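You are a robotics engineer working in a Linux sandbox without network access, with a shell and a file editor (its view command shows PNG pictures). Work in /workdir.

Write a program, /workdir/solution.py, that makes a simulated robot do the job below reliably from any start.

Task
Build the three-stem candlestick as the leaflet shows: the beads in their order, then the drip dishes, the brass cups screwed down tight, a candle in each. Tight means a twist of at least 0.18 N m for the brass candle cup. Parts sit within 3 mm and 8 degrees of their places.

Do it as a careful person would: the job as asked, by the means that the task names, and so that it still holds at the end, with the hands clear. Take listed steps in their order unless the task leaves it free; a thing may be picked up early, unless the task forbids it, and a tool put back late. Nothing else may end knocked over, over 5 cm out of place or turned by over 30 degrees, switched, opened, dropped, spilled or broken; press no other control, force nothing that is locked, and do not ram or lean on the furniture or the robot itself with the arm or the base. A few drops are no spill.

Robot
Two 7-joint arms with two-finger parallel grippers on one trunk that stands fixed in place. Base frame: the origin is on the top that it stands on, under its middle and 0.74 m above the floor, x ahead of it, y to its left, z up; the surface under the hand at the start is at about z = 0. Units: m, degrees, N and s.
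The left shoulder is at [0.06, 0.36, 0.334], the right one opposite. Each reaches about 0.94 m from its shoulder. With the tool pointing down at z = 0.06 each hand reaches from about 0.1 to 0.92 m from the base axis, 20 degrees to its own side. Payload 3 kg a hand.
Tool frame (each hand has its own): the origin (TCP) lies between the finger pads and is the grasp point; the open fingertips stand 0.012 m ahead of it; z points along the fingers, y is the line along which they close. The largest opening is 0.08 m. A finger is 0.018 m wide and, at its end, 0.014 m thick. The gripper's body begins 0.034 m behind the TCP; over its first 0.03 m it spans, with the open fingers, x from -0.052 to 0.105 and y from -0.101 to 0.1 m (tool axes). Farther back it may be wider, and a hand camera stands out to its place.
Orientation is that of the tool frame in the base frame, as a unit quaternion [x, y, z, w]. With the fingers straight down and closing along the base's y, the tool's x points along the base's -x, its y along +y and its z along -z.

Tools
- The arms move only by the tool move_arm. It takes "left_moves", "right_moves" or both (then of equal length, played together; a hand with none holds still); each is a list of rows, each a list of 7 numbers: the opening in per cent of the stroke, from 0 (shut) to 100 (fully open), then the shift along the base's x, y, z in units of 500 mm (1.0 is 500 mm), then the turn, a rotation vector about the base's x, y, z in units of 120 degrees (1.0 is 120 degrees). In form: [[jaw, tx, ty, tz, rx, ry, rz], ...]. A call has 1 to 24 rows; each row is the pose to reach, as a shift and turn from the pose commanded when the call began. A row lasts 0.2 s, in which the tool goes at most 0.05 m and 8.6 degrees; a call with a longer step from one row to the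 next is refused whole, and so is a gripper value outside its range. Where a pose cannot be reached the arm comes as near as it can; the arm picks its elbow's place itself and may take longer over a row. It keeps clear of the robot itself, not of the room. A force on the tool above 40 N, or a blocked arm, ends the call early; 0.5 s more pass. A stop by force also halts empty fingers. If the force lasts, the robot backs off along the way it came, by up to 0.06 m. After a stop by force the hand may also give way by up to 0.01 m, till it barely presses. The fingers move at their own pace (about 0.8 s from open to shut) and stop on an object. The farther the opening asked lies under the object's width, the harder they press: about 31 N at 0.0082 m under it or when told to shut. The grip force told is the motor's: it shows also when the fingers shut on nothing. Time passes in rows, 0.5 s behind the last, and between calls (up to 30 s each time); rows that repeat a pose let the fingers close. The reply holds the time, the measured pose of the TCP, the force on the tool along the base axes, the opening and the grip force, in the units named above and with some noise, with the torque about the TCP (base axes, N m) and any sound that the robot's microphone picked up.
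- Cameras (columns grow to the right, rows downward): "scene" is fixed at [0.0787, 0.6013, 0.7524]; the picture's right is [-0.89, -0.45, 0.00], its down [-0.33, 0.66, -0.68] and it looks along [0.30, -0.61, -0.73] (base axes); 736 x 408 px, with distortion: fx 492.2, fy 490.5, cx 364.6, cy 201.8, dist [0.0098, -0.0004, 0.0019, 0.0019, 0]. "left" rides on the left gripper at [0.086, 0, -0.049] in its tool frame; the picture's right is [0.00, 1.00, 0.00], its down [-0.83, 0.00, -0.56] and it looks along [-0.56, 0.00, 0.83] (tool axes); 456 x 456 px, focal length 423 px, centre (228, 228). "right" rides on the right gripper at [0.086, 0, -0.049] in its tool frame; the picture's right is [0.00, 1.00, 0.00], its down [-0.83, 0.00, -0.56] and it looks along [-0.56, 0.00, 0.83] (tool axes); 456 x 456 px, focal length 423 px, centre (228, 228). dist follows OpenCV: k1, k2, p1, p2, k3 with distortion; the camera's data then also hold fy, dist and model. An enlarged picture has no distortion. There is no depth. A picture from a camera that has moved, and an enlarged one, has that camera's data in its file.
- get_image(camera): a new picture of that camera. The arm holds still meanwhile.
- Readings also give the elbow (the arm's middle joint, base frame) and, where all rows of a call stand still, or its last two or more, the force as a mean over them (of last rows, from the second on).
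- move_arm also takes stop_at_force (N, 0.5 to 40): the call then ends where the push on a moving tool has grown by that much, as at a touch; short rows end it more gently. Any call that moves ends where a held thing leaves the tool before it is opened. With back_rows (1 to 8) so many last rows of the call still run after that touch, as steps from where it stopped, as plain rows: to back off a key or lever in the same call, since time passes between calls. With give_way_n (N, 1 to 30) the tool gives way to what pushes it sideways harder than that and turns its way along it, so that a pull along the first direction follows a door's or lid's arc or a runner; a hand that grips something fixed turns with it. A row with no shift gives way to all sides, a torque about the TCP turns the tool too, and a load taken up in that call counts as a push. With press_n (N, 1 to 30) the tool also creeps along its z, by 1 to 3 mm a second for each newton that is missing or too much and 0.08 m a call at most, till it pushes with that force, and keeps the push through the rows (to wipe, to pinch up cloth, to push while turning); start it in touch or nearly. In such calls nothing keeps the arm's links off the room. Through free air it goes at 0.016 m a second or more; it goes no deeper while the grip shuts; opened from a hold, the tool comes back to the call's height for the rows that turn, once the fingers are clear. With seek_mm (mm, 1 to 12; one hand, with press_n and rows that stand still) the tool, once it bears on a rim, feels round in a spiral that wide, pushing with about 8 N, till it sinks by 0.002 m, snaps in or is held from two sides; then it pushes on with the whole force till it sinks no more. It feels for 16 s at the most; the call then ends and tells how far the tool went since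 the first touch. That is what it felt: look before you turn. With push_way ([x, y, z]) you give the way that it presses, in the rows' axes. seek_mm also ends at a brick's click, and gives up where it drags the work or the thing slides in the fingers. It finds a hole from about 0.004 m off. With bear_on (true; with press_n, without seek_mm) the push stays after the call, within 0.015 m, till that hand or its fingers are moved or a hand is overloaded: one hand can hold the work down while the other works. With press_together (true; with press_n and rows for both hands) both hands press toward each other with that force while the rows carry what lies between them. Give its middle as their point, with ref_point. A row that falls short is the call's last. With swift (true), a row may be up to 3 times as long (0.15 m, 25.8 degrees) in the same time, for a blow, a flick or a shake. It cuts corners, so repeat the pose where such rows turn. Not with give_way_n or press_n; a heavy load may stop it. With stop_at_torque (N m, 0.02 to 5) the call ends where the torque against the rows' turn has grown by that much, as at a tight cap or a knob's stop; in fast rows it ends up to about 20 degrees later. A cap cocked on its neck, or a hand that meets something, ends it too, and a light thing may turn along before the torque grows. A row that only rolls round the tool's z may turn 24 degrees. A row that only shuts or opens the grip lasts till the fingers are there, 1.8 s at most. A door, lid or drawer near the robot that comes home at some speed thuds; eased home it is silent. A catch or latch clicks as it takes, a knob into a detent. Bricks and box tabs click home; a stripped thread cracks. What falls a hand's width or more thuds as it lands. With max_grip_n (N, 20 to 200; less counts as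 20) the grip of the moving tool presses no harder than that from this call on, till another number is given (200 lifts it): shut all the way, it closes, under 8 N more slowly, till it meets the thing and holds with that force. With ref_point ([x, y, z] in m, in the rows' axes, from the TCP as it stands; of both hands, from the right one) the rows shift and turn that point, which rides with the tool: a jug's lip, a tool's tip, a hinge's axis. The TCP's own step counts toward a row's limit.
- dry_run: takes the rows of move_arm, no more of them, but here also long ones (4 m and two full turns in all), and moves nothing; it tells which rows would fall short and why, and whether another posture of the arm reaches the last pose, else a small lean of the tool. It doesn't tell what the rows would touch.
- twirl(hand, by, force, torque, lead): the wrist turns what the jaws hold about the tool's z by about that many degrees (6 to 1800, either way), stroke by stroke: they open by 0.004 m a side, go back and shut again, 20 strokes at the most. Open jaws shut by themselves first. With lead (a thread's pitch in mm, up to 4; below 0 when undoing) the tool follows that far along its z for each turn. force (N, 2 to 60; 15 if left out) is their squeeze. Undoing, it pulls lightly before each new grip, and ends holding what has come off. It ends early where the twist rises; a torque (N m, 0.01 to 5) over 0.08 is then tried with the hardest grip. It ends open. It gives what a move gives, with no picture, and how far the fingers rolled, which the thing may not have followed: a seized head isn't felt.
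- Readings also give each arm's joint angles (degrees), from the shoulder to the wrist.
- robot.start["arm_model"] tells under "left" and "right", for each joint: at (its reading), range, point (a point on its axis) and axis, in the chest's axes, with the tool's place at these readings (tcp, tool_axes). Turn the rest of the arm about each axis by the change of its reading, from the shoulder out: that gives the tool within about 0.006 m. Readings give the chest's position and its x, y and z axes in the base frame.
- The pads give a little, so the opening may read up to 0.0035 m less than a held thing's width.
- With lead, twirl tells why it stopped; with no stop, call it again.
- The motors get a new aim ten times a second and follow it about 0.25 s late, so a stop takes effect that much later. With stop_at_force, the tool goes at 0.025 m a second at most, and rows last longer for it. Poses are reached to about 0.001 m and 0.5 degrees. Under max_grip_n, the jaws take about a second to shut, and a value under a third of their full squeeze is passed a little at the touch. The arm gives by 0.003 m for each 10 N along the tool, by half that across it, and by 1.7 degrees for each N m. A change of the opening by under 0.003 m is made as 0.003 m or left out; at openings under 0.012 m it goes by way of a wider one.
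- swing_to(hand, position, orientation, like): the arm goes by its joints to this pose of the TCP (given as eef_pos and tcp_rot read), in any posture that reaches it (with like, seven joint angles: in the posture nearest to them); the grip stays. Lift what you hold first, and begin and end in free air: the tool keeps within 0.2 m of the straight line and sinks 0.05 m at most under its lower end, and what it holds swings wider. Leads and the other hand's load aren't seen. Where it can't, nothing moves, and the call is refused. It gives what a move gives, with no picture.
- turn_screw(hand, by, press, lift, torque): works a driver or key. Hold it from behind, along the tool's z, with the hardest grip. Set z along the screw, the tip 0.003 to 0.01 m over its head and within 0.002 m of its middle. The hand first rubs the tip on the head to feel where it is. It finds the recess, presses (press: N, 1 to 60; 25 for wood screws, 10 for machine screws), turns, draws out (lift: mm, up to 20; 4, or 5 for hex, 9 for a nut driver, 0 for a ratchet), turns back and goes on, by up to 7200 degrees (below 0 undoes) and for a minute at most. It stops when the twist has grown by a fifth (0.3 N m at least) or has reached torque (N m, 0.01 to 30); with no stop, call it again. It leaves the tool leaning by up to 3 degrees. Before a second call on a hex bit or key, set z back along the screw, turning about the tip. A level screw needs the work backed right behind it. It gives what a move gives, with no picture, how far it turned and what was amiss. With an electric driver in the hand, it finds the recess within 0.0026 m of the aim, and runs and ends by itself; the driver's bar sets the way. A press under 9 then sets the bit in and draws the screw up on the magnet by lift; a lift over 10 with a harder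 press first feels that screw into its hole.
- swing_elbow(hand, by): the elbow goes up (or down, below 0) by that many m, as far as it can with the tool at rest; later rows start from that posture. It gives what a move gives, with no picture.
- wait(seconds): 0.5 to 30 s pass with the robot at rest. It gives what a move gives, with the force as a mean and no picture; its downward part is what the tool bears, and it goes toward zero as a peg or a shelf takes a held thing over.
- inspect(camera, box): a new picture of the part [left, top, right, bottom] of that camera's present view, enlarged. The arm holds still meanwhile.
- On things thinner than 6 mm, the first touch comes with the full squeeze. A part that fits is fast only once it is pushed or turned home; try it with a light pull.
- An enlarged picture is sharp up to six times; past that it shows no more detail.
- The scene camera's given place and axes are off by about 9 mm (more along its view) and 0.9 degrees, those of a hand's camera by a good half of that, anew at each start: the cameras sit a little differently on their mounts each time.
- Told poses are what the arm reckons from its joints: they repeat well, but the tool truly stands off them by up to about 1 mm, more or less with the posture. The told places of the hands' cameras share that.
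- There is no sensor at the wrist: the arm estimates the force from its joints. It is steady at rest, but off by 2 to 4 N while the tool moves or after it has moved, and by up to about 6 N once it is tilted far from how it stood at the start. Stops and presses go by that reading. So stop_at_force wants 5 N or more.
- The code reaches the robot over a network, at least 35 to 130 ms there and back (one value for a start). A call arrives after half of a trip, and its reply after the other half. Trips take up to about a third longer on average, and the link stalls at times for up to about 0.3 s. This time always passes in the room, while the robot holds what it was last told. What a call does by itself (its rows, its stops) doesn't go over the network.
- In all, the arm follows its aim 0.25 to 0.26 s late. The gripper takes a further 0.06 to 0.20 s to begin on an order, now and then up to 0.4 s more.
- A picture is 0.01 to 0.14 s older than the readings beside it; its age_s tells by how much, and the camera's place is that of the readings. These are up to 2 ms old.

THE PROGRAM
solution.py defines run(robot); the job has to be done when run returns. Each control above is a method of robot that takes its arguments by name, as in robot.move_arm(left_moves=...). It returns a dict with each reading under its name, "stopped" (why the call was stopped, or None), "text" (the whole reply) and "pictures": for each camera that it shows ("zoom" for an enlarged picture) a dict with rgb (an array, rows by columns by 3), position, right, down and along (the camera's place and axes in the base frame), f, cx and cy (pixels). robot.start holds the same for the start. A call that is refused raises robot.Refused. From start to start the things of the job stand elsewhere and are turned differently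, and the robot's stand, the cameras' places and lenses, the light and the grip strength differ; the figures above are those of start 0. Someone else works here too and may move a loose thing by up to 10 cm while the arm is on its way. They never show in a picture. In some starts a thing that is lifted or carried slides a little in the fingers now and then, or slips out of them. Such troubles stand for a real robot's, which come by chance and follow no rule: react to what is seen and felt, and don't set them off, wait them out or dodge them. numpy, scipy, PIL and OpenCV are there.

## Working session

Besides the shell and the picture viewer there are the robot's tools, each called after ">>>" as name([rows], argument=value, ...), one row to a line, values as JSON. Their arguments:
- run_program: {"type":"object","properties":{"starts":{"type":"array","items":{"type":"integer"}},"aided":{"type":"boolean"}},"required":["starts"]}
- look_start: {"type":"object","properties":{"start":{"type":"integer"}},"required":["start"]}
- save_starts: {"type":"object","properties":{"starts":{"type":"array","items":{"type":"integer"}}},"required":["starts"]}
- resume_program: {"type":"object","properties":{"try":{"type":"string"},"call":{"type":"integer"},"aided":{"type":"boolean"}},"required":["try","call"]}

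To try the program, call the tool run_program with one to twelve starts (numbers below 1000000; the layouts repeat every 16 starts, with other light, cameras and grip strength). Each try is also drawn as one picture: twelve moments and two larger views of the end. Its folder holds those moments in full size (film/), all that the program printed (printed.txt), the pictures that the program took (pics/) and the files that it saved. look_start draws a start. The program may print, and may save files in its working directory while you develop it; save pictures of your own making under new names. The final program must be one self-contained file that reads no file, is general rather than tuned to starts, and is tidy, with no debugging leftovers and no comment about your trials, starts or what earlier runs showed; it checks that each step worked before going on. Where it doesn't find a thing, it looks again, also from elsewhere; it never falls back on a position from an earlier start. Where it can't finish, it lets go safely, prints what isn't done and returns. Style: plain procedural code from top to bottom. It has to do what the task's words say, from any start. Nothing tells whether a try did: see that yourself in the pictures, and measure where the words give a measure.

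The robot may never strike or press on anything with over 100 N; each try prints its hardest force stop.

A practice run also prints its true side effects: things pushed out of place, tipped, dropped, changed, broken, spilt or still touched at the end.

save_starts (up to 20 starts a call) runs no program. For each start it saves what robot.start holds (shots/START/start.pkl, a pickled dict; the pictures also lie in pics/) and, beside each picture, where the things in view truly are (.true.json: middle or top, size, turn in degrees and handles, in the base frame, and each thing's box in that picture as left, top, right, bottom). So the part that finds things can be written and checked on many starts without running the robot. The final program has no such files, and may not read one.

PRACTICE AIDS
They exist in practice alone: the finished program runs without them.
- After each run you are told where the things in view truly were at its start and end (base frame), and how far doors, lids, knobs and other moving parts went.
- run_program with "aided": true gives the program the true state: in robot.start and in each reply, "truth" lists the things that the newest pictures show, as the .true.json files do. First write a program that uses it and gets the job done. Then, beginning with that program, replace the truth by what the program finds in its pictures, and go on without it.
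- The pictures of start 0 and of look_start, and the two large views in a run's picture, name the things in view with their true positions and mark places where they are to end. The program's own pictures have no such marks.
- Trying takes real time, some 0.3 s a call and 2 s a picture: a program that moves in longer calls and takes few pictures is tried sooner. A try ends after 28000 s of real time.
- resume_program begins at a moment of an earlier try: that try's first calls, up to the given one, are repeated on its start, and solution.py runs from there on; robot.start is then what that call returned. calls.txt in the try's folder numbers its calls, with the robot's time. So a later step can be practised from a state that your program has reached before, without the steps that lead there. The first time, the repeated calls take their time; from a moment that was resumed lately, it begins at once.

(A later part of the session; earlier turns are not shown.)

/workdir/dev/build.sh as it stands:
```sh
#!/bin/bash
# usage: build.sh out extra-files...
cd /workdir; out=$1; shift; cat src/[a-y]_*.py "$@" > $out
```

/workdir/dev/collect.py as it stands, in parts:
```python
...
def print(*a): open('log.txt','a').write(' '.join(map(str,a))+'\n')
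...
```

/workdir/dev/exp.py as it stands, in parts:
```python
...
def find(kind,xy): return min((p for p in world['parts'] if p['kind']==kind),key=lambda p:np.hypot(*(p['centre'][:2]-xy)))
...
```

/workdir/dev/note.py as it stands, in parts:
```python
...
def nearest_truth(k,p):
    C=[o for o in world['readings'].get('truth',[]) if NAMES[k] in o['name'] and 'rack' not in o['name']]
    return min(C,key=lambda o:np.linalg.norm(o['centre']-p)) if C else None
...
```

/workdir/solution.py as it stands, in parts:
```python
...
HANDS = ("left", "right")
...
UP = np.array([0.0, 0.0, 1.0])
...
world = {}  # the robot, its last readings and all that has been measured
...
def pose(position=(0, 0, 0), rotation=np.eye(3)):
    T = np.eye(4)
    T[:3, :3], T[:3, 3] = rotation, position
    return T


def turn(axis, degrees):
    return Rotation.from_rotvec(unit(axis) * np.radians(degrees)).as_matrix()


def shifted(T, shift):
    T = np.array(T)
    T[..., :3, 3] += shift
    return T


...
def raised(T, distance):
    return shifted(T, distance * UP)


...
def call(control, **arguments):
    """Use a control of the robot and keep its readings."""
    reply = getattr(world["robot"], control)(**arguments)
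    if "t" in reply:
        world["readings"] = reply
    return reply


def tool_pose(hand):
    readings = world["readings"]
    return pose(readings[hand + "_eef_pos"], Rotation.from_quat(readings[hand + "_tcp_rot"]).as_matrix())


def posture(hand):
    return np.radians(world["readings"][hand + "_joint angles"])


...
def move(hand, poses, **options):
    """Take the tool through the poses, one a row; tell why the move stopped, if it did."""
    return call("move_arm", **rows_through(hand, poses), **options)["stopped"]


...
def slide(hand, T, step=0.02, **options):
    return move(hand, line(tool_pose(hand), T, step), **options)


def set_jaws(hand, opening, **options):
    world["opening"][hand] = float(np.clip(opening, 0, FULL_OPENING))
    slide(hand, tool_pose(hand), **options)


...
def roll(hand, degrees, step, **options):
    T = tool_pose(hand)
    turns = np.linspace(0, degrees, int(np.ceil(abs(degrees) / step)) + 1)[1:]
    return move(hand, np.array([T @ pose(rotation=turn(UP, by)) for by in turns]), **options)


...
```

```bash
cd /workdir; grep -v -E "candidate|study|end |off truth" runs/025_start1/printed.txt | sed -n '20,400p' | grep -v -E "in hand|grip|last look" | cut -c1-200
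```

```text
   [62] crown 2 tip [0.3, -0.0, 0.0] 0.6991
   [62] outline 0.22380000352859497
   [62] outline 0.2296999990940094
   [83] crown 0 tip [-1.2, 1.5, -0.0] 0.6322
   [83] crown 1 tip [-1.5, -0.6, -0.0] 0.55
   [83] crown 2 tip [-1.4, -3.2, -0.0] 0.6198
   [89] crown 0 tip [-3.5, -4.7, -0.0] 0.671
   [89] crown 1 tip [-3.7, -5.4, -0.0] 0.6945
   [89] crown 2 tip [-4.2, -5.7, 0.0] 0.724
   [97] crown 0 tip [-0.2, 0.1, -0.0] 0.6512
   [97] crown 1 tip [-0.0, 0.3, 0.0] 0.7404
   [97] crown 2 tip [-0.2, 0.4, 0.0] 0.6795
   [106] crown 0 tip [0.1, 0.1, -0.0] 0.7001
   [106] crown 1 tip [0.1, -0.4, -0.0] 0.7228
   [106] crown 2 tip [0.2, -0.1, -0.0] 0.7103
   [110] crown 0 tip [0.0, 0.1, -0.0] 0.7694
   [110] crown 1 tip [0.0, 0.1, -0.0] 0.7455
   [110] crown 2 tip [0.3, -0.3, -0.0] 0.7029
   [272] plan green [0.3763, -0.2432, 0.029] [0.0, 0.0, 1.0] left 0.0 0.0694 0
green on stem 0: stopped while lifting a part: stopped in row 4 (left hand): the held thing left the tool; the commanded pose is now the measured one
   [290] crown 0 tip [-0.5, 0.6, 0.0] 0.7067
   [290] crown 2 tip [-0.1, 0.3, 0.0] 0.7898
   [290] crown 1 tip [-0.0, -0.1, 0.0] 0.7508
   [325] plan green [0.3767, -0.2435, 0.029] [0.0, 0.0, 1.0] left 0.0 0.0694 0
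   [344] crown 0 tip [-0.1, -0.9, -0.0] 0.6953
   [351] put on green 0.0505 0.0505 None [1.5, -0.1, 1.8]
   [351]      truth [0.385, -0.141, 0.089] 27.0 1
   [359] seated green [-0.3, -1.3, -0.3] 0.9245 0.8185
   [359] plan green [0.4383, 0.2458, 0.029] [0.0, 0.0, 1.0] left 0.0 0.1092 2
   [379] crown 2 tip [-0.1, -0.8, 0.0] 0.7019
   [386] put on green 0.0504 0.0505 None [1.0, 0.1, 1.6]
   [386]      truth [0.384, 0.04, 0.089] 26.0 0
   [395] seated green [-0.8, -0.9, -0.2] 0.6852 0.7543
   [395] plan purple [0.3924, 0.1318, 0.028] [0.0, 0.0, 1.0] left 0.0 0.0905 1
   [414] crown 1 tip [-0.4, -0.9, 0.0] 0.6918
   [420] put on purple 0.0501 0.0495 None [0.6, -0.5, 0.9]
   [420]      truth [0.385, -0.05, 0.106] -115.0 1
   [428] seated purple [-0.0, -1.0, 0.4] 0.3508 0.674
   [428] plan blue [0.4835, -0.0941, 0.028] [0.0, 0.0, 1.0] left 0.0 0.9794 0
   [450] crown 0 tip [-0.1, -0.8, -0.0] 0.6661
   [456] put on blue 0.046 0.046 None [1.0, 0.0, 0.5]
   [456]      truth [0.385, -0.14, 0.092] 138.0 1
   [465] seated blue [-0.0, -0.3, 0.4] 0.8895 0.6106
   [465] plan blue [0.4854, 0.054, 0.028] [0.0, 0.0, 1.0] left 0.0 0.0859 2
   [484] crown 2 tip [-0.1, -0.7, -0.0] 0.6617
   [491] put on blue 0.0457 0.046 None [0.8, 0.8, 1.3]
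   [491]      truth [0.386, 0.04, 0.093] 160.0 0
   [499] seated blue [0.6, -0.8, 0.2] 0.2367 0.6669
   [499] plan yellow [0.3525, -0.3553, 0.027] [0.0, 0.0, 1.0] left 0.0 0.0989 1
   [519] crown 1 tip [-0.6, -1.1, 0.0] 0.6881
   [525] put on yellow 0.0484 0.0485 None [1.0, 0.2, 0.8]
   [525]      truth [0.385, -0.051, 0.106] 161.0 0
   [534] seated yellow [-0.1, -1.0, 0.6] 0.1074 0.9674
   [534] plan orange [0.3754, 0.22, 0.023] [0.0, 0.0, 1.0] left 0.0 0.2929 1
   [555] crown 1 tip [-0.4, -0.9, -0.0] 0.5701
   [560] put on orange 0.0213 0.036 stopped in row 13 (left hand): the force on the tool changed by as much as was asked; the commanded pose now lies on the row's line, as far along as the tool got [1
   [560]      truth [0.385, -0.051, 0.13] -80.0 0
   [569] seated orange [-0.2, -0.8, 0.4] 0.6385 0.6159
   [569] plan dish [0.2705, -0.0501, 0.02] [0.0, 0.0, 1.0] left 0.0 0.0631 0
   [587] crown 0 tip [-0.1, -1.1, -0.0] 0.9363
   [591] put on dish 0.0141 0.014 None [1.2, -0.3, 2.8]
   [591]      truth [0.386, -0.14, 0.116] 180.0 0
   [599] seated dish [0.8, 0.2, 0.2] 0.3252 0.9769
   [599] plan dish [0.2221, 0.067, 0.02] [0.0, 0.0, 1.0] left 0.0 0.3928 2
   [620] crown 2 tip [-0.2, -0.9, -0.0] 0.9022
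   [624] put on dish 0.0132 0.014 None [1.3, 0.4, 0.9]
   [624]      truth [0.385, 0.039, 0.117] -114.0 0
   [632] seated dish [-0.1, -1.4, 0.4] 0.3486 0.9507
   [632] plan dish [0.2173, -0.1575, 0.02] [0.0, 0.0, 1.0] left 0.0 0.4601 1
   [651] crown 1 tip [-0.3, -0.7, -0.0] 0.8172
   [655] put on dish 0.0139 0.014 None [1.8, 0.3, 1.2]
   [655]      truth [0.386, -0.05, 0.135] -178.0 0
   [663] seated dish [0.7, -1.0, 0.3] 0.1916 0.7951
   [663] plan cup [0.1712, 0.1297, 0.0134] [-0.3844, -0.9232, 0.0] left 64.0 1.8381 None
   [701] set down None [-0.4, -0.6, -1.3]
   [722] plan cup [0.4126, 0.2311, 0.029] [0.0, 0.0, 1.0] right 0.0 2.0998 0
   [742] crown 0 tip [0.4, -0.5, -0.0] 0.8266
   [746] put on cup 0.0036 0.008 stopped in row 6 (right hand): the force on the tool changed by as much as was asked; the commanded pose now lies on the row's line, as far along as the tool got [-0.6
   [746]      truth [0.385, -0.14, 0.136] 131.0 0
   [748] first turn [0.3852, -0.14, 0.1455]
   [808] twirl [0.3852, -0.14, 0.1421] fingers rolled: 970.0
strokes: 6
   [808]      truth [0.385, -0.14, 0.132] 81.0 0
   [842] twirl [0.3857, -0.1401, 0.1404] fingers rolled: 312.0
strokes: 4
stopped: the twist at the wrist rose to the torque asked for
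   [842]      truth [0.385, -0.14, 0.131] 111.0 0
   [851] seated cup [0.1, -0.2, -0.4] 0.4492 0.5178
   [854] crown 0 cup [0.9, -0.7, 0.0] 0.7018
   [854] crown 2 tip [1.2, -0.6, -0.0] 0.9438
   [854] crown 1 tip [0.2, -0.1, 0.0] 0.6641
   [854] plan cup [0.2813, 0.195, 0.0254] [0.7687, 0.6396, 0.0] right -42.0 1.833 None
cup on stem 2: the right arm was stopped on its way: stopped (right hand): the held thing left the tool; the commanded pose is now the measured one
   [877] crown 0 cup [-0.8, -0.6, 0.0] 0.7048
   [877] crown 2 tip [-0.8, -0.5, -0.0] 0.9245
   [877] crown 1 tip [0.1, 0.2, 0.0] 0.7584
   [929] plan cup [0.3977, 0.1377, 0.0254] [0.9649, 0.2626, 0.0] left 58.0 0.9651 None
   [962] set down None [0.6, 0.8, -0.4]
   [983] plan cup [0.4529, 0.2306, 0.029] [0.0, 0.0, 1.0] right 0.0 2.0217 2
   [1002] crown 2 tip [0.2, 0.2, -0.0] 0.8212
   [1006] put on cup 0.0026 0.008 stopped in row 6 (right hand): the force on the tool changed by as much as was asked; the commanded pose now lies on the row's line, as far along as the tool got [-0.
   [1006]      truth [0.386, 0.04, 0.136] 38.0 0
   [1008] first turn [0.3865, 0.0397, 0.1464]
   [1068] twirl [0.3854, 0.0399, 0.1422] fingers rolled: 950.0
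strokes: 6
   [1068]      truth [0.385, 0.04, 0.132] 7.0 0
   [1102] twirl [0.3856, 0.0398, 0.141] fingers rolled: 312.0
strokes: 4
stopped: the twist at the wrist rose to the torque asked for
   [1102]      truth [0.385, 0.04, 0.131] 19.0 0
   [1110] seated cup [-0.5, 0.9, -0.5] 0.7011 0.5607
   [1114] crown 0 cup [0.6, 0.3, 0.0] 0.7069
   [1114] crown 2 cup [0.5, 0.4, 0.0] 0.7221
   [1114] crown 1 tip [0.2, -0.3, 0.0] 0.6573
   [1114] plan cup [0.2303, 0.2019, 0.0254] [0.9996, -0.0295, 0.0] right -42.0 0.8601 None
   [1141] set down None [0.5, 0.3, -0.1]
   [1152] plan cup [0.4141, 0.171, 0.029] [0.0, 0.0, 1.0] right 0.0 2.0232 1
   [1170] crown 1 tip [-1.1, -0.0, -0.0] 0.8209
   [1173] put on cup 0.0018 0.008 stopped in row 5 (right hand): the force on the tool changed by as much as was asked; the commanded pose now lies on the row's line, as far along as the tool got [-0.
   [1173]      truth [0.385, -0.05, 0.155] 60.0 0
   [1175] crown 1 tip [-1.7, -0.7, -0.0] 0.804
   [1179] put on cup 0.0001 0.008 stopped in row 4 (right hand): the force on the tool changed by as much as was asked; the commanded pose now lies on the row's line, as far along as the tool got [0.2
   [1179]      truth [0.384, -0.051, 0.155] 61.0 0
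cup on stem 1: the cup part did not go onto its stem
   [1192] set down stopped in row 10 (right hand): the force on the tool changed by as much as was asked; the commanded pose now lies on the row's line, as far along as the tool got [0.4, 0.5, 4.9]
   [1199] crown 0 cup [-1.0, -1.0, 0.0] 0.699
   [1199] crown 2 cup [-0.9, -0.8, 0.0] 0.7237
   [1199] crown 1 tip [-0.2, -0.9, 0.0] 0.6918
   [1227] plan cup [0.3922, 0.1703, 0.029] [0.0, 0.0, 1.0] right 0.0 2.0238 1
   [1246] crown 1 tip [-0.9, -0.0, -0.0] 0.8293
   [1249] put on cup 0.0022 0.008 stopped in row 6 (right hand): the force on the tool changed by as much as was asked; the commanded pose now lies on the row's line, as far along as the tool got [-1.
   [1249]      truth [0.384, -0.051, 0.155] 61.0 0
   [1252] first turn [0.3843, -0.0513, 0.1648]
   [1311] twirl [0.3841, -0.0511, 0.1604] fingers rolled: 950.0
strokes: 6
   [1311]      truth [0.384, -0.051, 0.151] 30.0 0
   [1356] twirl [0.3848, -0.051, 0.1577] fingers rolled: 492.0
strokes: 5
stopped: the twist at the wrist rose to the torque asked for
   [1356]      truth [0.384, -0.051, 0.149] -141.0 0
   [1365] seated cup [-0.6, 0.7, -0.5] 0.9807 0.4966
   [1368] crown 0 cup [-0.2, -0.0, 0.0] 0.6959
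   [1368] crown 2 cup [0.2, 0.3, 0.0] 0.7153
   [1368] crown 1 cup [-0.1, 0.0, 0.0] 1.0331
   [1368] plan candle [0.2804, -0.2256, 0.053] [0.0, 0.0, 1.0] right 20.0 2.0161 0
   [1389] crown 0 cup [-1.4, -0.0, 0.0] 0.4457
   [1394] put on candle 0.0202 0.018 stopped in row 12 (right hand): the force on the tool changed by as much as was asked; the commanded pose now lies on the row's line, as far along as the tool got 
   [1394]      truth [0.383, -0.142, 0.169] -109.0 1
   [1403] seated candle [-1.9, -0.8, -2.2] 1.2414 0.4308
   [1403] plan candle [0.2805, -0.2753, 0.053] [0.0, 0.0, 1.0] right 20.0 2.4967 2
   [1426] crown 2 cup [-0.8, -0.2, 0.0] 0.4216
   [1431] put on candle 0.02 0.018 stopped in row 12 (right hand): the force on the tool changed by as much as was asked; the commanded pose now lies on the row's line, as far along as the tool got [-
   [1431]      truth [0.385, 0.038, 0.169] -102.0 0
   [1440] seated candle [-1.5, -0.6, -2.2] 0.8867 0.4663
   [1440] plan candle [0.2805, -0.3255, 0.053] [0.0, 0.0, 1.0] right 40.0 3.257 1
   [1462] crown 1 cup [-0.4, 1.1, 0.0] 0.3509
   [1467] put on candle 0.02 0.018 stopped in row 12 (right hand): the force on the tool changed by as much as was asked; the commanded pose now lies on the row's line, as far along as the tool got [-
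   [1467]      truth [0.385, -0.051, 0.187] -50.0 1
   [1474] seated candle [-0.5, 0.3, -1.7] 0.5639 0.5048
```

```bash
cd /workdir && grep -v -E "candidate|study|end |off truth" runs/025_start0/printed.txt | awk '/plan cup/{f=1} f' | cut -c1-220 | head -70;  grep -v -E "candidate|study|end |off truth" runs/025_start0/printed.txt | awk '/plan cup/{exit} 1' | grep -E "put on|on stem|seated" | cut -c1-150
```

```text
   [679] plan cup [0.2926, 0.1553, 0.0254] [-0.4275, -0.904, -0.0] left 130.0 5.5137 None
   [679] plan cup [0.2774, 0.2044, 0.0254] [-0.9766, -0.2153, 0.0] left 105.0 6.8241 None
   [696] last look cup [2.2, -1.6, -0.0] 1.4126 0.3377
   [702] grip 0.0274 [-1.1, -0.3, -0.4]
   [702] in hand cup [-0.8, 0.0, 1.4] 1.5577 1.1155
   [702]      truth in hand [1.1, 0.3, -0.3] tilt 90 expected 89.9614
cup on stem 0: stopped while lifting a part: stopped in row 4 (left hand): the held thing left the tool; the commanded pose is now the measured one
   [711] crown 0 tip [-2.4, -1.4, 0.0] 0.878
   [711] crown 2 tip [-1.0, -1.7, -0.0] 0.8868
   [711] crown 1 tip [0.2, 0.1, 0.0] 0.7006
   [750] plan cup [0.2965, 0.1596, 0.0254] [-0.3993, -0.9168, -0.0] right 120.0 2.9335 None
   [762] last look cup [1.2, -0.2, -0.0] 3.6201 0.3778
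   [767] grip 0.0274 [-0.3, 0.3, -0.4]
   [767] in hand cup [0.8, 0.0, 0.0] 0.4516 1.3453
   [767]      truth in hand [0.9, -0.7, 0.0] tilt 90 expected 90.1448
   [776] in hand cup [-1.1, 0.0, 1.8] 1.6423 1.3404
   [776]      truth in hand [0.3, -0.1, 0.1] tilt 90 expected 90.0345
   [781] set down stopped in row 11 (right hand): the force on the tool changed by as much as was asked; the commanded pose now lies on the row's line, as far along as the tool got [-0.1, 0.8, 0.3]
   [802] plan cup [0.444, -0.2627, 0.0254] [-0.5018, -0.865, 0.0] left -60.0 0.7932 None
   [814] last look cup [-0.3, 0.1, -0.0] 0.707 0.2275
   [819] grip 0.0274 [-0.7, 0.8, -0.1]
   [819] in hand cup [-0.2, -0.0, 0.5] -0.0839 1.2574
   [819]      truth in hand [2.5, 0.8, 0.4] tilt 90 expected 90.0721
   [828] in hand cup [0.2, 0.0, 0.5] -0.2024 1.337
   [828]      truth in hand [0.8, 1.1, 0.1] tilt 90 expected 89.7965
   [833] set down None [0.3, 0.4, 0.1]
   [855] plan cup [0.2774, 0.2044, 0.0254] [-0.9766, -0.2153, 0.0] right 64.0 1.9525 None
   [867] last look cup [-0.2, 2.5, 0.0] 0.8993 0.6615
   [873] grip 0.0274 [0.8, 0.4, -0.4]
   [873] in hand cup [0.4, 0.0, -0.3] -0.4069 1.0589
   [873]      truth in hand [-1.0, -0.3, -0.2] tilt 90 expected 90.0263
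   [884] in hand cup [-0.8, -0.0, 1.0] 6.0073 1.1289
   [884]      truth in hand [-1.5, 0.4, 0.5] tilt 0 expected 4.0925
   [889] set down stopped in row 11 (right hand): the force on the tool changed by as much as was asked; the commanded pose now lies on the row's line, as far along as the tool got [2.1, -2.1, 1.1]
   [910] plan cup [0.4263, -0.2848, 0.029] [0.0, 0.0, 1.0] left 0.0 2.0335 0
   [918] last look cup [-0.2, -0.3, -0.0] 0.5162 0.6384
   [923] grip 0.0277 [0.2, 0.3, 0.4]
   [923] in hand cup [-5.6, -0.0, 6.7] -15.3196 0.387
   [923]      truth in hand [-1.4, 1.2, -0.4] tilt 0 expected 0.1146
   [929] in hand cup [-6.0, 0.0, 8.3] -21.7447 0.2272
   [929]      truth in hand [-0.4, 1.2, -0.5] tilt 1 expected 0.2562
   [929] crown 0 tip [0.9, 0.8, -0.0] 0.6958
   [933] put on cup 0.0033 0.008 stopped in row 6 (left hand): the force on the tool changed by as much as was asked; the commanded pose now lies on the row's line, as far along as the tool got [0.2, -0.4, 0.8]
   [933]      truth [0.385, -0.09, 0.136] -62.0 0
   [935] first turn [0.3844, -0.0909, 0.1457]
   [996] twirl [0.3834, -0.0911, 0.1435] fingers rolled: 960.0
strokes: 6
   [996]      truth [0.384, -0.09, 0.132] -103.0 0
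   [1059] twirl [0.3824, -0.0913, 0.1448] fingers rolled: 702.0
strokes: 6
   [1059]      truth [0.383, -0.09, 0.131] -82.0 0
   [1120] twirl [0.3821, -0.091, 0.148] fingers rolled: 740.0
strokes: 5
   [1120]      truth [0.382, -0.09, 0.131] -84.0 0
   [1186] twirl [0.3812, -0.0898, 0.1513] fingers rolled: 721.0
strokes: 7
   [1186]      truth [0.381, -0.09, 0.131] -85.0 0
cup on stem 0: the cup did not get tight: None
   [1194] in hand cup [7.1, -0.0, -3.9] -0.1736 -0.2531
   [1194]      truth in hand [0.0971, -0.1928, -0.0733] tilt 0 expected 0.2562
   [1200] set down None [0.1, 0.2, -1.1]
   [1206] crown 0 tip [4.7, -13.7, -0.0] 0.4277
   [1206] crown 2 tip [3.4, -0.3, -0.0] 0.9288
   [1206] crown 1 tip [-4.1, 6.9, 0.0] 0.5515
   [1390] plan cup [0.4454, 0.2596, 0.0254] [0.9998, 0.0222, 0.0] left 58.0 1.0351 None
   [1403] last look cup [0.5, -1.4, 0.0] 2.2272 0.8055
   [1408] grip 0.0274 [-0.2, -0.8, 0.0]
   [1408] in hand cup [0.6, -0.0, -0.2] 1.2122 1.088
   [1408]      truth in hand [-0.8, -1.1, -0.1] tilt 90 expected 90.0457
   [1420] in hand cup [0.9, -0.0, 0.2] 2.9724 1.121
   [294] put on green 0.0507 0.0505 None [0.0, -0.5, 0.4]
   [303] seated green [-2.3, -0.8, -0.0] 1.0882 0.7712
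   [328] put on green 0.0505 0.0505 None [1.4, 1.0, 0.3]
   [337] seated green [-0.0, -0.9, 0.2] 0.7102 0.8008
   [363] put on purple 0.0489 0.0495 None [0.2, -2.3, 0.5]
   [372] seated purple [-0.9, -1.2, -0.0] 0.8882 0.6331
   [399] put on blue 0.0461 0.046 None [0.0, 0.2, -0.1]
   [408] seated blue [-1.7, -1.0, 0.0] 0.7154 0.5731
   [436] put on blue 0.0459 0.046 None [-0.1, -0.4, 0.5]
   [444] seated blue [0.0, -1.2, -0.1] 0.8288 0.6065
   [469] put on yellow 0.0483 0.0485 None [0.2, -0.6, 0.0]
   [478] seated yellow [-1.0, -1.6, -0.3] 0.5003 0.9549
   [505] put on orange 0.0353 0.036 None [-0.6, -0.4, -0.7]
   [514] seated orange [-1.2, -1.0, -0.5] 0.5606 0.552
   [542] put on dish 0.0139 0.014 None [0.6, -0.1, 0.1]
   [551] seated dish [-2.0, -1.2, 0.2] 0.5797 0.987
   [576] put on dish 0.0133 0.014 stopped in row 8 (left hand): the force on the tool changed by as much as was asked; the commanded pose now lies on 
   [585] seated dish [-0.1, -0.8, 0.5] 0.367 0.9252
   [671] put on dish 0.0136 0.014 None [-1.0, -0.8, 0.8]
   [679] seated dish [-0.6, -0.8, 0.2] 0.1862 0.9835
```

View /workdir/runs/025_start1/film.png

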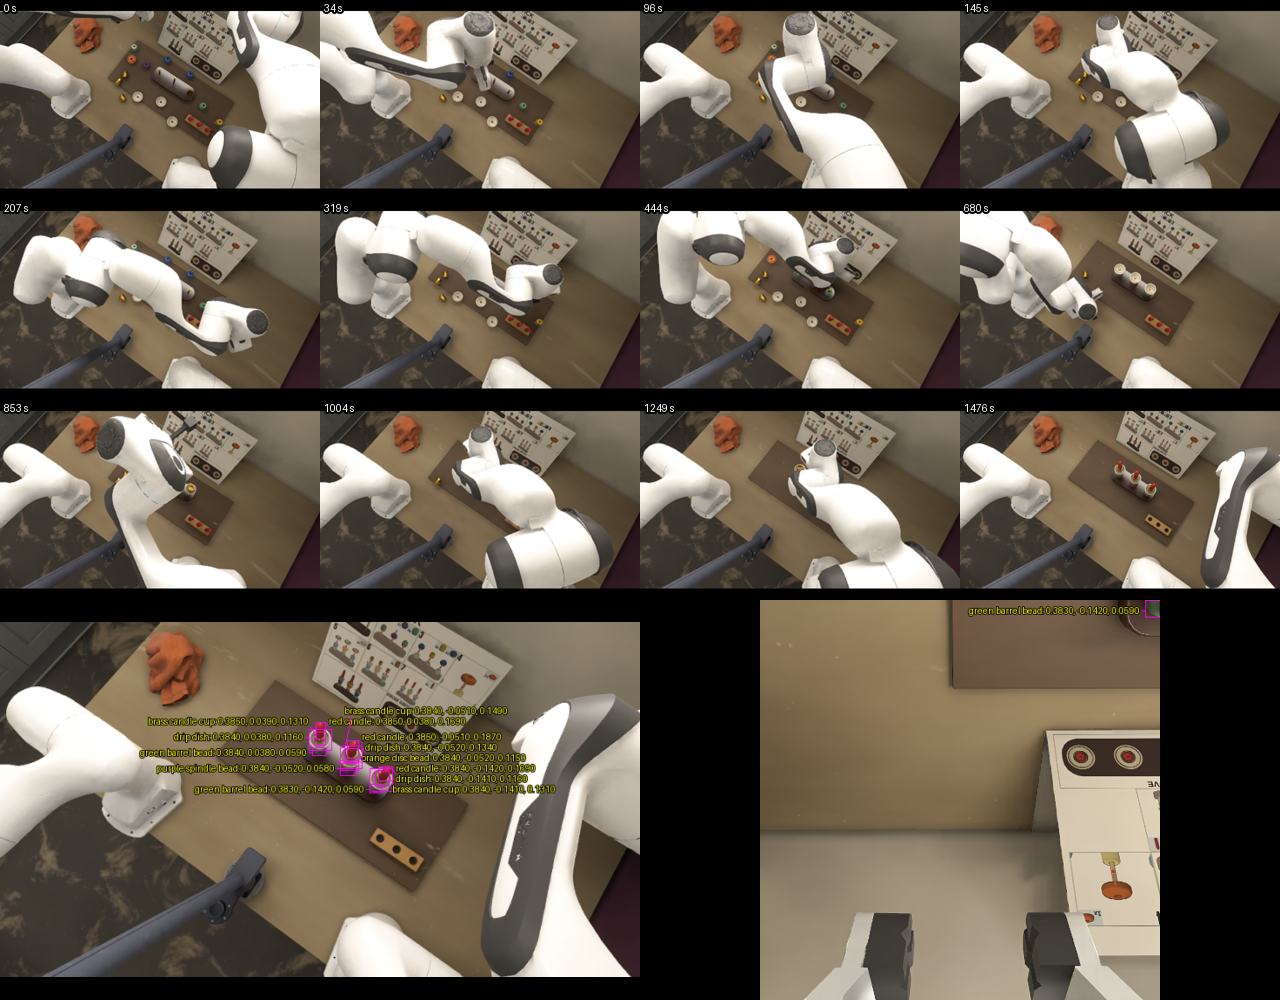

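```bash
cd /workdir && grep -n twirl runs/025_start0/calls.txt runs/025_start1/calls.txt; ls runs/025_start1/film | tail -5; grep -n -B8 twirl runs/025_start0/calls.txt | head -12; tail -22 runs/025_start1/calls.txt; cat start0/pics/000_scene.json | head -30
```

```text
runs/025_start0/calls.txt:710:710 996.0 s twirl
runs/025_start0/calls.txt:711:711 1058.8 s twirl
runs/025_start0/calls.txt:712:712 1120.1 s twirl
runs/025_start0/calls.txt:713:713 1186.3 s twirl
runs/025_start1/calls.txt:617:617 808.3 s twirl
runs/025_start1/calls.txt:618:618 842.4 s twirl
runs/025_start1/calls.txt:741:741 1067.5 s twirl
runs/025_start1/calls.txt:742:742 1102.3 s twirl
runs/025_start1/calls.txt:875:875 1311.1 s twirl
runs/025_start1/calls.txt:876:876 1356.3 s twirl
07_680s.png
08_853s.png
09_1004s.png
10_1249s.png
11_1476s.png
702-702 927.1 s swing_to
703-703 927.9 s move_arm
704-704 929.0 s wait
705-705 929.1 s get_image
706-706 929.3 s inspect
707-707 930.7 s move_arm
708-708 932.6 s move_arm
709-709 935.2 s move_arm
710:710 996.0 s twirl
711:711 1058.8 s twirl
712:712 1120.1 s twirl
713:713 1186.3 s twirl
957 1454.3 s move_arm
958 1455.3 s move_arm
959 1455.3 s get_image
960 1456.8 s move_arm
961 1458.5 s swing_to
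962 1460.5 s swing_to
963 1461.3 s move_arm
964 1462.3 s wait
965 1462.4 s get_image
966 1462.6 s inspect
967 1464.1 s move_arm
968 1467.2 s move_arm
969 1468.2 s move_arm
970 1469.5 s move_arm
971 1470.6 s wait
972 1470.6 s get_image
973 1470.7 s inspect
974 1472.8 s swing_to
975 1473.9 s wait
976 1473.9 s get_image
977 1474.0 s inspect
978 1476.2 s swing_to
{"position": [0.0787, 0.6013, 0.7524], "right": [-0.8938, -0.4485, 0.0], "down": [-0.329, 0.6555, -0.6798], "along": [0.3049, -0.6076, -0.7334], "f": 492.2, "cx": 364.6, "cy": 201.8, "fy": 490.5, "dist": [0.0098, -0.0004, 0.0019, 0.0019, 0], "model": "radial", "age_s": 0.047}
```

```bash
cd /workdir && cat > dev/exp4.py <<'EOF'

def run(robot):
    h='left'
    world.update({"robot": robot, "readings": robot.start, "held": None, "working hand":h,"opening": dict.fromkeys(HANDS, .04)})
    def log(tag):
        r=call('get_image',camera='scene'); b=[o for o in r['truth'] if 'base' in o['name'] or 'stick' in o['name']]
        call('get_image',camera=h); r=call('wait',seconds=.5); c=nearest_truth('cup',tool_pose(h)[:3,3])
        print(tag,'t',r['t'],'q7 %.1f'%r[h+'_joint angles'][6],'Tz %.3f'%r[h+'_wrist_torque'][2],r[h+'_grip_force'],r[h+'_eef_pos'],'cup',c and (c['centre'],c['yaw']),'base',b and (b[0]['centre'],b[0]['yaw']))
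        return r
    log('start')
    for f,tq,by in [(60,.25,500),(60,.25,100),(30,.25,100),(22,.25,100),(15,.25,100),(60,.3,100)]:
        r=call('twirl',hand=h,by=by,force=f,lead=1.25,**({'torque':tq} if tq else {})); print('F',f,'tq',tq,r['text'][r['text'].find('rolled')-10:].replace('\n',' | ')[:200]); log('   ')
    T0=tool_pose(h)
    if posture(h)[6]<-2: T0=T0@pose(rotation=turn(UP,-80))
    set_jaws(h,.04); slide(h,T0)
    def trial(tag,X,step):
        q=world['readings'][h+'_joint angles'][6]
        s=roll(h,step*12,step,stop_at_torque=X); r=world['readings']
        print(tag,X,step,'rolled %.1f'%(r[h+'_joint angles'][6]-q),'Tz',r[h+'_wrist_torque'][2],r[h+'_grip_force'],(s or '')[:190])
    for X in (.15,.2,.25,.3,.35,.4,.5):
      for step in (1,):
        set_jaws(h,.04); slide(h,T0); roll(h,5,2.5)
        trial('free',X,step)
        slide(h,T0); roll(h,5,2.5); set_jaws(h,0,max_grip_n=200)
        trial('GRIP',X,step)
      log('    ')
EOF
dev/build.sh solution.py dev/note.py dev/exp4.py
```

```text
(no output)
```

>>> resume_program(try="025_start0", call=710, aided=true)

```text
start 0: the program ran to its end; ended at 1226 s after 106 calls; force stops 0; side effects: candle cup is still touched; picture: runs/026_start0/film.png
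truly, at the start (base frame, m): green barrel bead middle [0.434, 0.318, 0.029], turned -92.0 degrees; blue round bead middle [0.467, 0.07, 0.028], turned 14.0 degrees; drip dish middle [0.275, 0.049, 0.02], turned 88.0 degrees; purple spindle bead middle [0.361, 0.172, 0.028], turned 43.0 degrees; yellow drum bead middle [0.367, -0.29, 0.027], turned -1.0 degrees; orange disc bead middle [0.368, 0.26, 0.023], turned -157.0 degrees; drip dish middle [0.196, 0.159, 0.012], turned -102.0 degrees; green barrel bead middle [0.472, -0.106, 0.029], turned -157.0 degrees; blue round bead middle [0.489, 0.162, 0.028], turned 164.0 degrees; drip dish middle [0.246, -0.119, 0.02], turned -80.0 degrees; red candle middle [0.28, -0.175, 0.053], turned -90.0 degrees; red candle middle [0.28, -0.225, 0.053], turned -90.0 degrees; red candle middle [0.28, -0.275, 0.053], turned -90.0 degrees; brass candle cup middle [0.293, 0.155, 0.026], turned 0.0 degrees; brass candle cup middle [0.278, 0.204, 0.026], turned -4.0 degrees; brass candle cup middle [0.189, 0.288, 0.014], turned 58.0 degrees
truly, at the end (base frame, m): green barrel bead middle [0.384, 0.09, 0.059], turned -123.0 degrees; blue round bead middle [0.383, -0.09, 0.092], turned 104.0 degrees; drip dish middle [0.384, 0.09, 0.116], turned 47.0 degrees; purple spindle bead middle [0.384, 0.0, 0.058], turned 42.0 degrees; yellow drum bead middle [0.384, 0.0, 0.089], turned 39.0 degrees; orange disc bead middle [0.384, 0.0, 0.115], turned -167.0 degrees; drip dish middle [0.384, 0.0, 0.134], turned 165.0 degrees; green barrel bead middle [0.383, -0.09, 0.059], turned 123.0 degrees; blue round bead middle [0.384, 0.09, 0.092], turned 31.0 degrees; drip dish middle [0.383, -0.09, 0.116], turned 70.0 degrees; red candle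 middle [0.28, -0.175, 0.053], turned -90.0 degrees; red candle middle [0.28, -0.225, 0.053], turned -90.0 degrees; brass candle cup middle [0.446, 0.259, 0.026], turned 90.0 degrees; brass candle cup middle [0.384, -0.09, 0.131], turned -83.0 degrees; brass candle cup middle [0.189, 0.288, 0.014], turned 58.0 degrees; candlestick base middle [0.384, 0.0, 0.076], turned -90.0 degrees
 ([0.384, -0.09, 0.131], -83.0) base ([0.384, 0.0, 0.076], -90.0)
F 15 tq 0.25 ] | fingers rolled: 100.0 | strokes: 2
    t 1103.7 q7 -161.2 Tz -0.100 0.0 [0.3827, -0.0903, 0.1419] cup ([0.384, -0.09, 0.131], -83.0) base ([0.384, 0.0, 0.076], -90.0)
F 60 tq 0.3 ] | fingers rolled: 50.0 | strokes: 3 | stopped: the twist at the wrist rose to the torque asked for
    t 1128.2 q7 -154.6 Tz 0.000 0.0 [0.3832, -0.091, 0.1421] cup ([0.384, -0.09, 0.131], -80.0) base ([0.385, 0.0, 0.076], -90.0)
free 0.15 1 rolled -2.5 Tz -0.03 0.1 stopped in row 3 (left hand): the torque grew by the amount asked; the commanded pose is now the measured one
GRIP 0.15 1 rolled -1.6 Tz -0.15 31.1 stopped in row 4 (left hand): the torque grew by the amount asked; the commanded pose is now the measured one
     t 1142.7 q7 -88.8 Tz -0.190 31.3 [0.3826, -0.0908, 0.1419] cup ([0.384, -0.09, 0.131], -80.0) base ([0.385, 0.0, 0.076], -90.0)
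free 0.2 1 rolled -10.9 Tz 0.0 0.1 
GRIP 0.2 1 rolled -5.2 Tz 0.09 30.9 stopped in row 7 (left hand): the torque grew by the amount asked; the commanded pose is now the measured one
     t 1156.4 q7 -92.4 Tz 0.040 31.3 [0.3838, -0.0905, 0.1421] cup ([0.384, -0.09, 0.131], -80.0) base ([0.384, 0.0, 0.076], -90.0)
free 0.25 1 rolled -10.9 Tz -0.06 0.0 
GRIP 0.25 1 rolled -1.5 Tz -0.29 30.8 stopped in row 3 (left hand): the torque grew by the amount asked; the commanded pose is now the measured one
     t 1168.0 q7 -88.2 Tz -0.180 31.3 [0.3831, -0.0904, 0.1415] cup ([0.384, -0.09, 0.131], -80.0) base ([0.384, 0.0, 0.076], -90.0)
free 0.3 1 rolled -10.9 Tz -0.05 0.1 
GRIP 0.3 1 rolled -5.0 Tz -0.14 31.0 stopped in row 8 (left hand): the torque grew by the amount asked; the commanded pose is now the measured one
     t 1181.1 q7 -92.3 Tz -0.220 30.9 [0.3834, -0.0905, 0.1419] cup ([0.384, -0.09, 0.131], -81.0) base ([0.384, 0.0, 0.076], -90.0)
free 0.35 1 rolled -11.0 Tz -0.16 0.0 
GRIP 0.35 1 rolled -10.4 Tz 0.12 30.9 
     t 1195.8 q7 -97.7 Tz -0.070 31.4 [0.3828, -0.0907, 0.1422] cup ([0.384, -0.09, 0.131], -81.0) base ([0.384, 0.0, 0.076], -90.0)
free 0.4 1 rolled -11.0 Tz -0.06 0.1 
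GRIP 0.4 1 rolled -10.7 Tz 0.03 29.9 
     t 1211.2 q7 -97.7 Tz -0.070 30.7 [0.383, -0.0908, 0.1424] cup ([0.384, -0.09, 0.131], -82.0) base ([0.384, 0.0, 0.076], -90.0)
free 0.5 1 rolled -10.9 Tz -0.12 0.0 
GRIP 0.5 1 rolled -10.4 Tz 0.12 30.5 
     t 1225.9 q7 -97.9 Tz 0.060 30.7 [0.3833, -0.0907, 0.1423] cup ([0.384, -0.09, 0.131], -83.0) base ([0.384, 0.0, 0.076], -90.0)
```

```bash
cd /workdir && d=runs/$(ls -t runs | head -1); echo $d; cut -c1-260 $d/printed.txt
```

```text
runs/026_start0
start t 997.2 q7 -199.6 Tz -0.160 0.1 [0.3833, -0.0911, 0.1431] cup ([0.384, -0.09, 0.132], -103.0) base ([0.384, 0.0, 0.076], -90.0)
F 60 tq 0.25 ] | fingers rolled: 312.0 | strokes: 4 | stopped: the twist at the wrist rose to the torque asked for
    t 1036.6 q7 -141.8 Tz -0.110 0.1 [0.3834, -0.0909, 0.1422] cup ([0.384, -0.09, 0.131], -82.0) base ([0.384, 0.0, 0.076], -90.0)
F 60 tq 0.25 ] | fingers rolled: 0.0 | strokes: 2 | stopped: the twist at the wrist rose to the torque asked for
    t 1050.2 q7 -143.1 Tz -0.140 0.1 [0.3834, -0.0909, 0.142] cup ([0.384, -0.09, 0.131], -82.0) base ([0.384, 0.0, 0.076], -90.0)
F 30 tq 0.25 ] | fingers rolled: 0.0 | strokes: 2 | stopped: the twist at the wrist rose to the torque asked for
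    t 1063.3 q7 -144.4 Tz -0.050 0.0 [0.3833, -0.0909, 0.1418] cup ([0.384, -0.09, 0.131], -82.0) base ([0.384, 0.0, 0.076], -90.0)
F 22 tq 0.25 ] | fingers rolled: 100.0 | strokes: 2
    t 1081.4 q7 -179.7 Tz -0.280 0.0 [0.3831, -0.0907, 0.1423] cup ([0.384, -0.09, 0.131], -83.0) base ([0.384, 0.0, 0.076], -90.0)
F 15 tq 0.25 ] | fingers rolled: 100.0 | strokes: 2
    t 1103.7 q7 -161.2 Tz -0.100 0.0 [0.3827, -0.0903, 0.1419] cup ([0.384, -0.09, 0.131], -83.0) base ([0.384, 0.0, 0.076], -90.0)
F 60 tq 0.3 ] | fingers rolled: 50.0 | strokes: 3 | stopped: the twist at the wrist rose to the torque asked for
    t 1128.2 q7 -154.6 Tz 0.000 0.0 [0.3832, -0.091, 0.1421] cup ([0.384, -0.09, 0.131], -80.0) base ([0.385, 0.0, 0.076], -90.0)
free 0.15 1 rolled -2.5 Tz -0.03 0.1 stopped in row 3 (left hand): the torque grew by the amount asked; the commanded pose is now the measured one
GRIP 0.15 1 rolled -1.6 Tz -0.15 31.1 stopped in row 4 (left hand): the torque grew by the amount asked; the commanded pose is now the measured one
     t 1142.7 q7 -88.8 Tz -0.190 31.3 [0.3826, -0.0908, 0.1419] cup ([0.384, -0.09, 0.131], -80.0) base ([0.385, 0.0, 0.076], -90.0)
free 0.2 1 rolled -10.9 Tz 0.0 0.1 
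GRIP 0.2 1 rolled -5.2 Tz 0.09 30.9 stopped in row 7 (left hand): the torque grew by the amount asked; the commanded pose is now the measured one
     t 1156.4 q7 -92.4 Tz 0.040 31.3 [0.3838, -0.0905, 0.1421] cup ([0.384, -0.09, 0.131], -80.0) base ([0.384, 0.0, 0.076], -90.0)
free 0.25 1 rolled -10.9 Tz -0.06 0.0 
GRIP 0.25 1 rolled -1.5 Tz -0.29 30.8 stopped in row 3 (left hand): the torque grew by the amount asked; the commanded pose is now the measured one
     t 1168.0 q7 -88.2 Tz -0.180 31.3 [0.3831, -0.0904, 0.1415] cup ([0.384, -0.09, 0.131], -80.0) base ([0.384, 0.0, 0.076], -90.0)
free 0.3 1 rolled -10.9 Tz -0.05 0.1 
GRIP 0.3 1 rolled -5.0 Tz -0.14 31.0 stopped in row 8 (left hand): the torque grew by the amount asked; the commanded pose is now the measured one
     t 1181.1 q7 -92.3 Tz -0.220 30.9 [0.3834, -0.0905, 0.1419] cup ([0.384, -0.09, 0.131], -81.0) base ([0.384, 0.0, 0.076], -90.0)
free 0.35 1 rolled -11.0 Tz -0.16 0.0 
GRIP 0.35 1 rolled -10.4 Tz 0.12 30.9 
     t 1195.8 q7 -97.7 Tz -0.070 31.4 [0.3828, -0.0907, 0.1422] cup ([0.384, -0.09, 0.131], -81.0) base ([0.384, 0.0, 0.076], -90.0)
free 0.4 1 rolled -11.0 Tz -0.06 0.1 
GRIP 0.4 1 rolled -10.7 Tz 0.03 29.9 
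     t 1211.2 q7 -97.7 Tz -0.070 30.7 [0.383, -0.0908, 0.1424] cup ([0.384, -0.09, 0.131], -82.0) base ([0.384, 0.0, 0.076], -90.0)
free 0.5 1 rolled -10.9 Tz -0.12 0.0 
GRIP 0.5 1 rolled -10.4 Tz 0.12 30.5 
     t 1225.9 q7 -97.9 Tz 0.060 30.7 [0.3833, -0.0907, 0.1423] cup ([0.384, -0.09, 0.131], -83.0) base ([0.384, 0.0, 0.076], -90.0)
```

```bash
cd /workdir
cat > dev/exp4.py <<'EOF'

def run(robot):
    h='left'
    world.update({"robot": robot, "readings": robot.start, "held": None, "working hand":h,"opening": dict.fromkeys(HANDS, 0)})
    def log(tag):
        r=call('get_image',camera='scene'); b=[o for o in r['truth'] if 'base' in o['name'] or 'stick' in o['name']]
        call('get_image',camera=h); r=call('wait',seconds=.5); c=nearest_truth('cup',tool_pose(h)[:3,3])
        print(tag,'t',r['t'],r[h+'_wrist_force'],r[h+'_eef_pos'],'cup',c and (c['centre'],c['yaw'],c['tilt']),'base',b and (b[0]['centre'],b[0]['yaw']))
        return c
    call('wait',seconds=.5)
    H=tool_pose(h)
    for off in [(.006,0),(0,.004),(-.003,0),(0,-.002),(.001,0),(0,0)]:
        c=log('hover')
        T=shifted(tool_pose(h),np.array([.385+off[0],-.09+off[1],.139])-c['centre'])
        slide(h,raised(T,.006),.01)
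        s=slide(h,raised(T,-.008),.0025,stop_at_force=7)
        print('OFF',off,'sunk',round(T[2,3]-tool_pose(h)[2,3],4)); log('   touch')
        s=move(h,np.array([tool_pose(h)]*2),press_n=8,seek_mm=6)
        t=world['readings']['text']; print('   ',s,'|',t[t.find('chest axes'):].split('\n',1)[-1]); print('    sunk',round(T[2,3]-tool_pose(h)[2,3],4)); log('   seek')
        print(slide(h,raised(tool_pose(h),.01),.002)); log('   up')
        slide(h,H,.01)
EOF
dev/build.sh solution.py dev/note.py dev/exp4.py
```

```text
(no output)
```

>>> resume_program(try="025_start0", call=706, aided=true)

```text
start 0: the program ran to its end; ended at 1087 s after 103 calls; force stops 0; side effects: none; picture: runs/027_start0/film.png
truly, at the start (base frame, m): green barrel bead middle [0.434, 0.318, 0.029], turned -92.0 degrees; blue round bead middle [0.467, 0.07, 0.028], turned 14.0 degrees; drip dish middle [0.275, 0.049, 0.02], turned 88.0 degrees; purple spindle bead middle [0.361, 0.172, 0.028], turned 43.0 degrees; yellow drum bead middle [0.367, -0.29, 0.027], turned -1.0 degrees; orange disc bead middle [0.368, 0.26, 0.023], turned -157.0 degrees; drip dish middle [0.196, 0.159, 0.012], turned -102.0 degrees; green barrel bead middle [0.472, -0.106, 0.029], turned -157.0 degrees; blue round bead middle [0.489, 0.162, 0.028], turned 164.0 degrees; drip dish middle [0.246, -0.119, 0.02], turned -80.0 degrees; red candle middle [0.28, -0.175, 0.053], turned -90.0 degrees; red candle middle [0.28, -0.225, 0.053], turned -90.0 degrees; red candle middle [0.28, -0.275, 0.053], turned -90.0 degrees; brass candle cup middle [0.293, 0.155, 0.026], turned 0.0 degrees; brass candle cup middle [0.278, 0.204, 0.026], turned -4.0 degrees; brass candle cup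 middle [0.189, 0.288, 0.014], turned 58.0 degrees
truly, at the end (base frame, m): green barrel bead middle [0.384, 0.085, 0.059], turned -122.0 degrees; blue round bead middle [0.383, -0.095, 0.092], turned 105.0 degrees; drip dish middle [0.384, 0.085, 0.116], turned 47.0 degrees; purple spindle bead middle [0.384, -0.005, 0.058], turned 42.0 degrees; yellow drum bead middle [0.384, -0.005, 0.089], turned 39.0 degrees; orange disc bead middle [0.384, -0.005, 0.115], turned -168.0 degrees; drip dish middle [0.384, -0.005, 0.134], turned 165.0 degrees; green barrel bead middle [0.383, -0.095, 0.059], turned 124.0 degrees; blue round bead middle [0.384, 0.085, 0.092], turned 31.0 degrees; drip dish middle [0.384, -0.095, 0.116], turned 70.0 degrees; red candle middle [0.28, -0.175, 0.053], turned -90.0 degrees; brass candle cup middle [0.446, 0.259, 0.026], turned 90.0 degrees; brass candle cup middle [0.383, -0.095, 0.135], turned 56.0 degrees; candlestick base middle [0.384, -0.005, 0.076], turned -90.0 degrees; candlestick board middle [0.355, 0.0, 0.014], turned -90.0 degrees; candlestick leaflet middle [0.629, 0.0, 0.133], turned -90.0 degrees
0.4] [0.3827, -0.0875, 0.1881] cup ([0.383, -0.095, 0.136], -69.0, 0) base ([0.384, -0.005, 0.076], -90.0)
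    None | chest axes: [[1.0, 0.0, 0.0001], [0.0, 1.0, 0.0], [-0.0001, 0.0, 1.0]]
    sunk 0.0319
   seek t 995.5 [-1.7, -3.8, 7.0] [0.3776, -0.0862, 0.1643] cup ([0.383, -0.095, 0.136], -107.0, 0) base ([0.384, -0.005, 0.076], -90.0)
None
   up t 998.6 [-0.5, -1.2, 0.3] [0.3774, -0.0847, 0.1706] cup ([0.383, -0.095, 0.136], -107.0, 0) base ([0.384, -0.005, 0.076], -90.0)
hover t 1001.1 [-0.1, -0.8, -1.3] [0.383, -0.0912, 0.1898] cup ([0.383, -0.095, 0.136], -107.0, 0) base ([0.384, -0.005, 0.076], -90.0)
OFF (0, -0.002) sunk 0.0077
   touch t 1004.9 [0.8, 0.0, 0.7] [0.3844, -0.0884, 0.185] cup ([0.383, -0.095, 0.136], -107.0, 0) base ([0.384, -0.005, 0.076], -90.0)
    None | chest axes: [[1.0, 0.0, 0.0001], [0.0, 1.0, 0.0], [-0.0001, 0.0, 1.0]]
    sunk 0.0285
   seek t 1024.5 [-1.0, -4.8, 8.5] [0.3791, -0.087, 0.1643] cup ([0.383, -0.095, 0.136], -175.0, 0) base ([0.384, -0.005, 0.076], -90.0)
None
   up t 1027.5 [-1.0, 0.0, -0.9] [0.3791, -0.085, 0.1718] cup ([0.383, -0.095, 0.136], -175.0, 0) base ([0.384, -0.005, 0.076], -90.0)
hover t 1029.8 [1.2, -2.0, -0.3] [0.3834, -0.0904, 0.1898] cup ([0.383, -0.095, 0.136], -175.0, 0) base ([0.384, -0.005, 0.076], -90.0)
OFF (0.001, 0) sunk 0.0072
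   touch t 1033.8 [1.3, -1.7, 1.4] [0.3861, -0.0853, 0.1857] cup ([0.383, -0.095, 0.136], -175.0, 0) base ([0.384, -0.005, 0.076], -90.0)
    None | chest axes: [[1.0, 0.0, 0.0001], [0.0, 1.0, 0.0], [-0.0001, 0.0, 1.0]]
    sunk 0.0288
   seek t 1053.5 [-4.1, -0.9, 8.1] [0.388, -0.0798, 0.164] cup ([0.383, -0.095, 0.135], 131.0, 0) base ([0.384, -0.005, 0.076], -90.0)
None
   up t 1056.5 [-0.4, -0.9, -0.1] [0.3892, -0.0789, 0.1702] cup ([0.383, -0.095, 0.135], 130.0, 0) base ([0.384, -0.005, 0.076], -90.0)
hover t 1058.9 [-0.1, 0.1, -0.6] [0.3829, -0.0908, 0.19] cup ([0.383, -0.095, 0.135], 130.0, 0) base ([0.384, -0.005, 0.076], -90.0)
OFF (0, 0) sunk 0.0074
   touch t 1063.0 [-0.5, -0.8, -0.2] [0.3852, -0.0864, 0.1867] cup ([0.383, -0.095, 0.135], 130.0, 0) base ([0.384, -0.005, 0.076], -90.0)
    None | chest axes: [[1.0, 0.0, 0.0001], [0.0, 1.0, 0.0], [-0.0001, 0.0, 1.0]]
    sunk 0.0303
   seek t 1082.7 [-4.3, -1.5, 9.6] [0.3861, -0.0798, 0.1637] cup ([0.383, -0.095, 0.135], 56.0, 0) base ([0.384, -0.005, 0.076], -90.0)
None
   up t 1085.7 [0.3, -1.1, -0.5] [0.3859, -0.0787, 0.1698] cup ([0.383, -0.095, 0.135], 56.0, 0) base ([0.384, -0.005, 0.076], -90.0)
```

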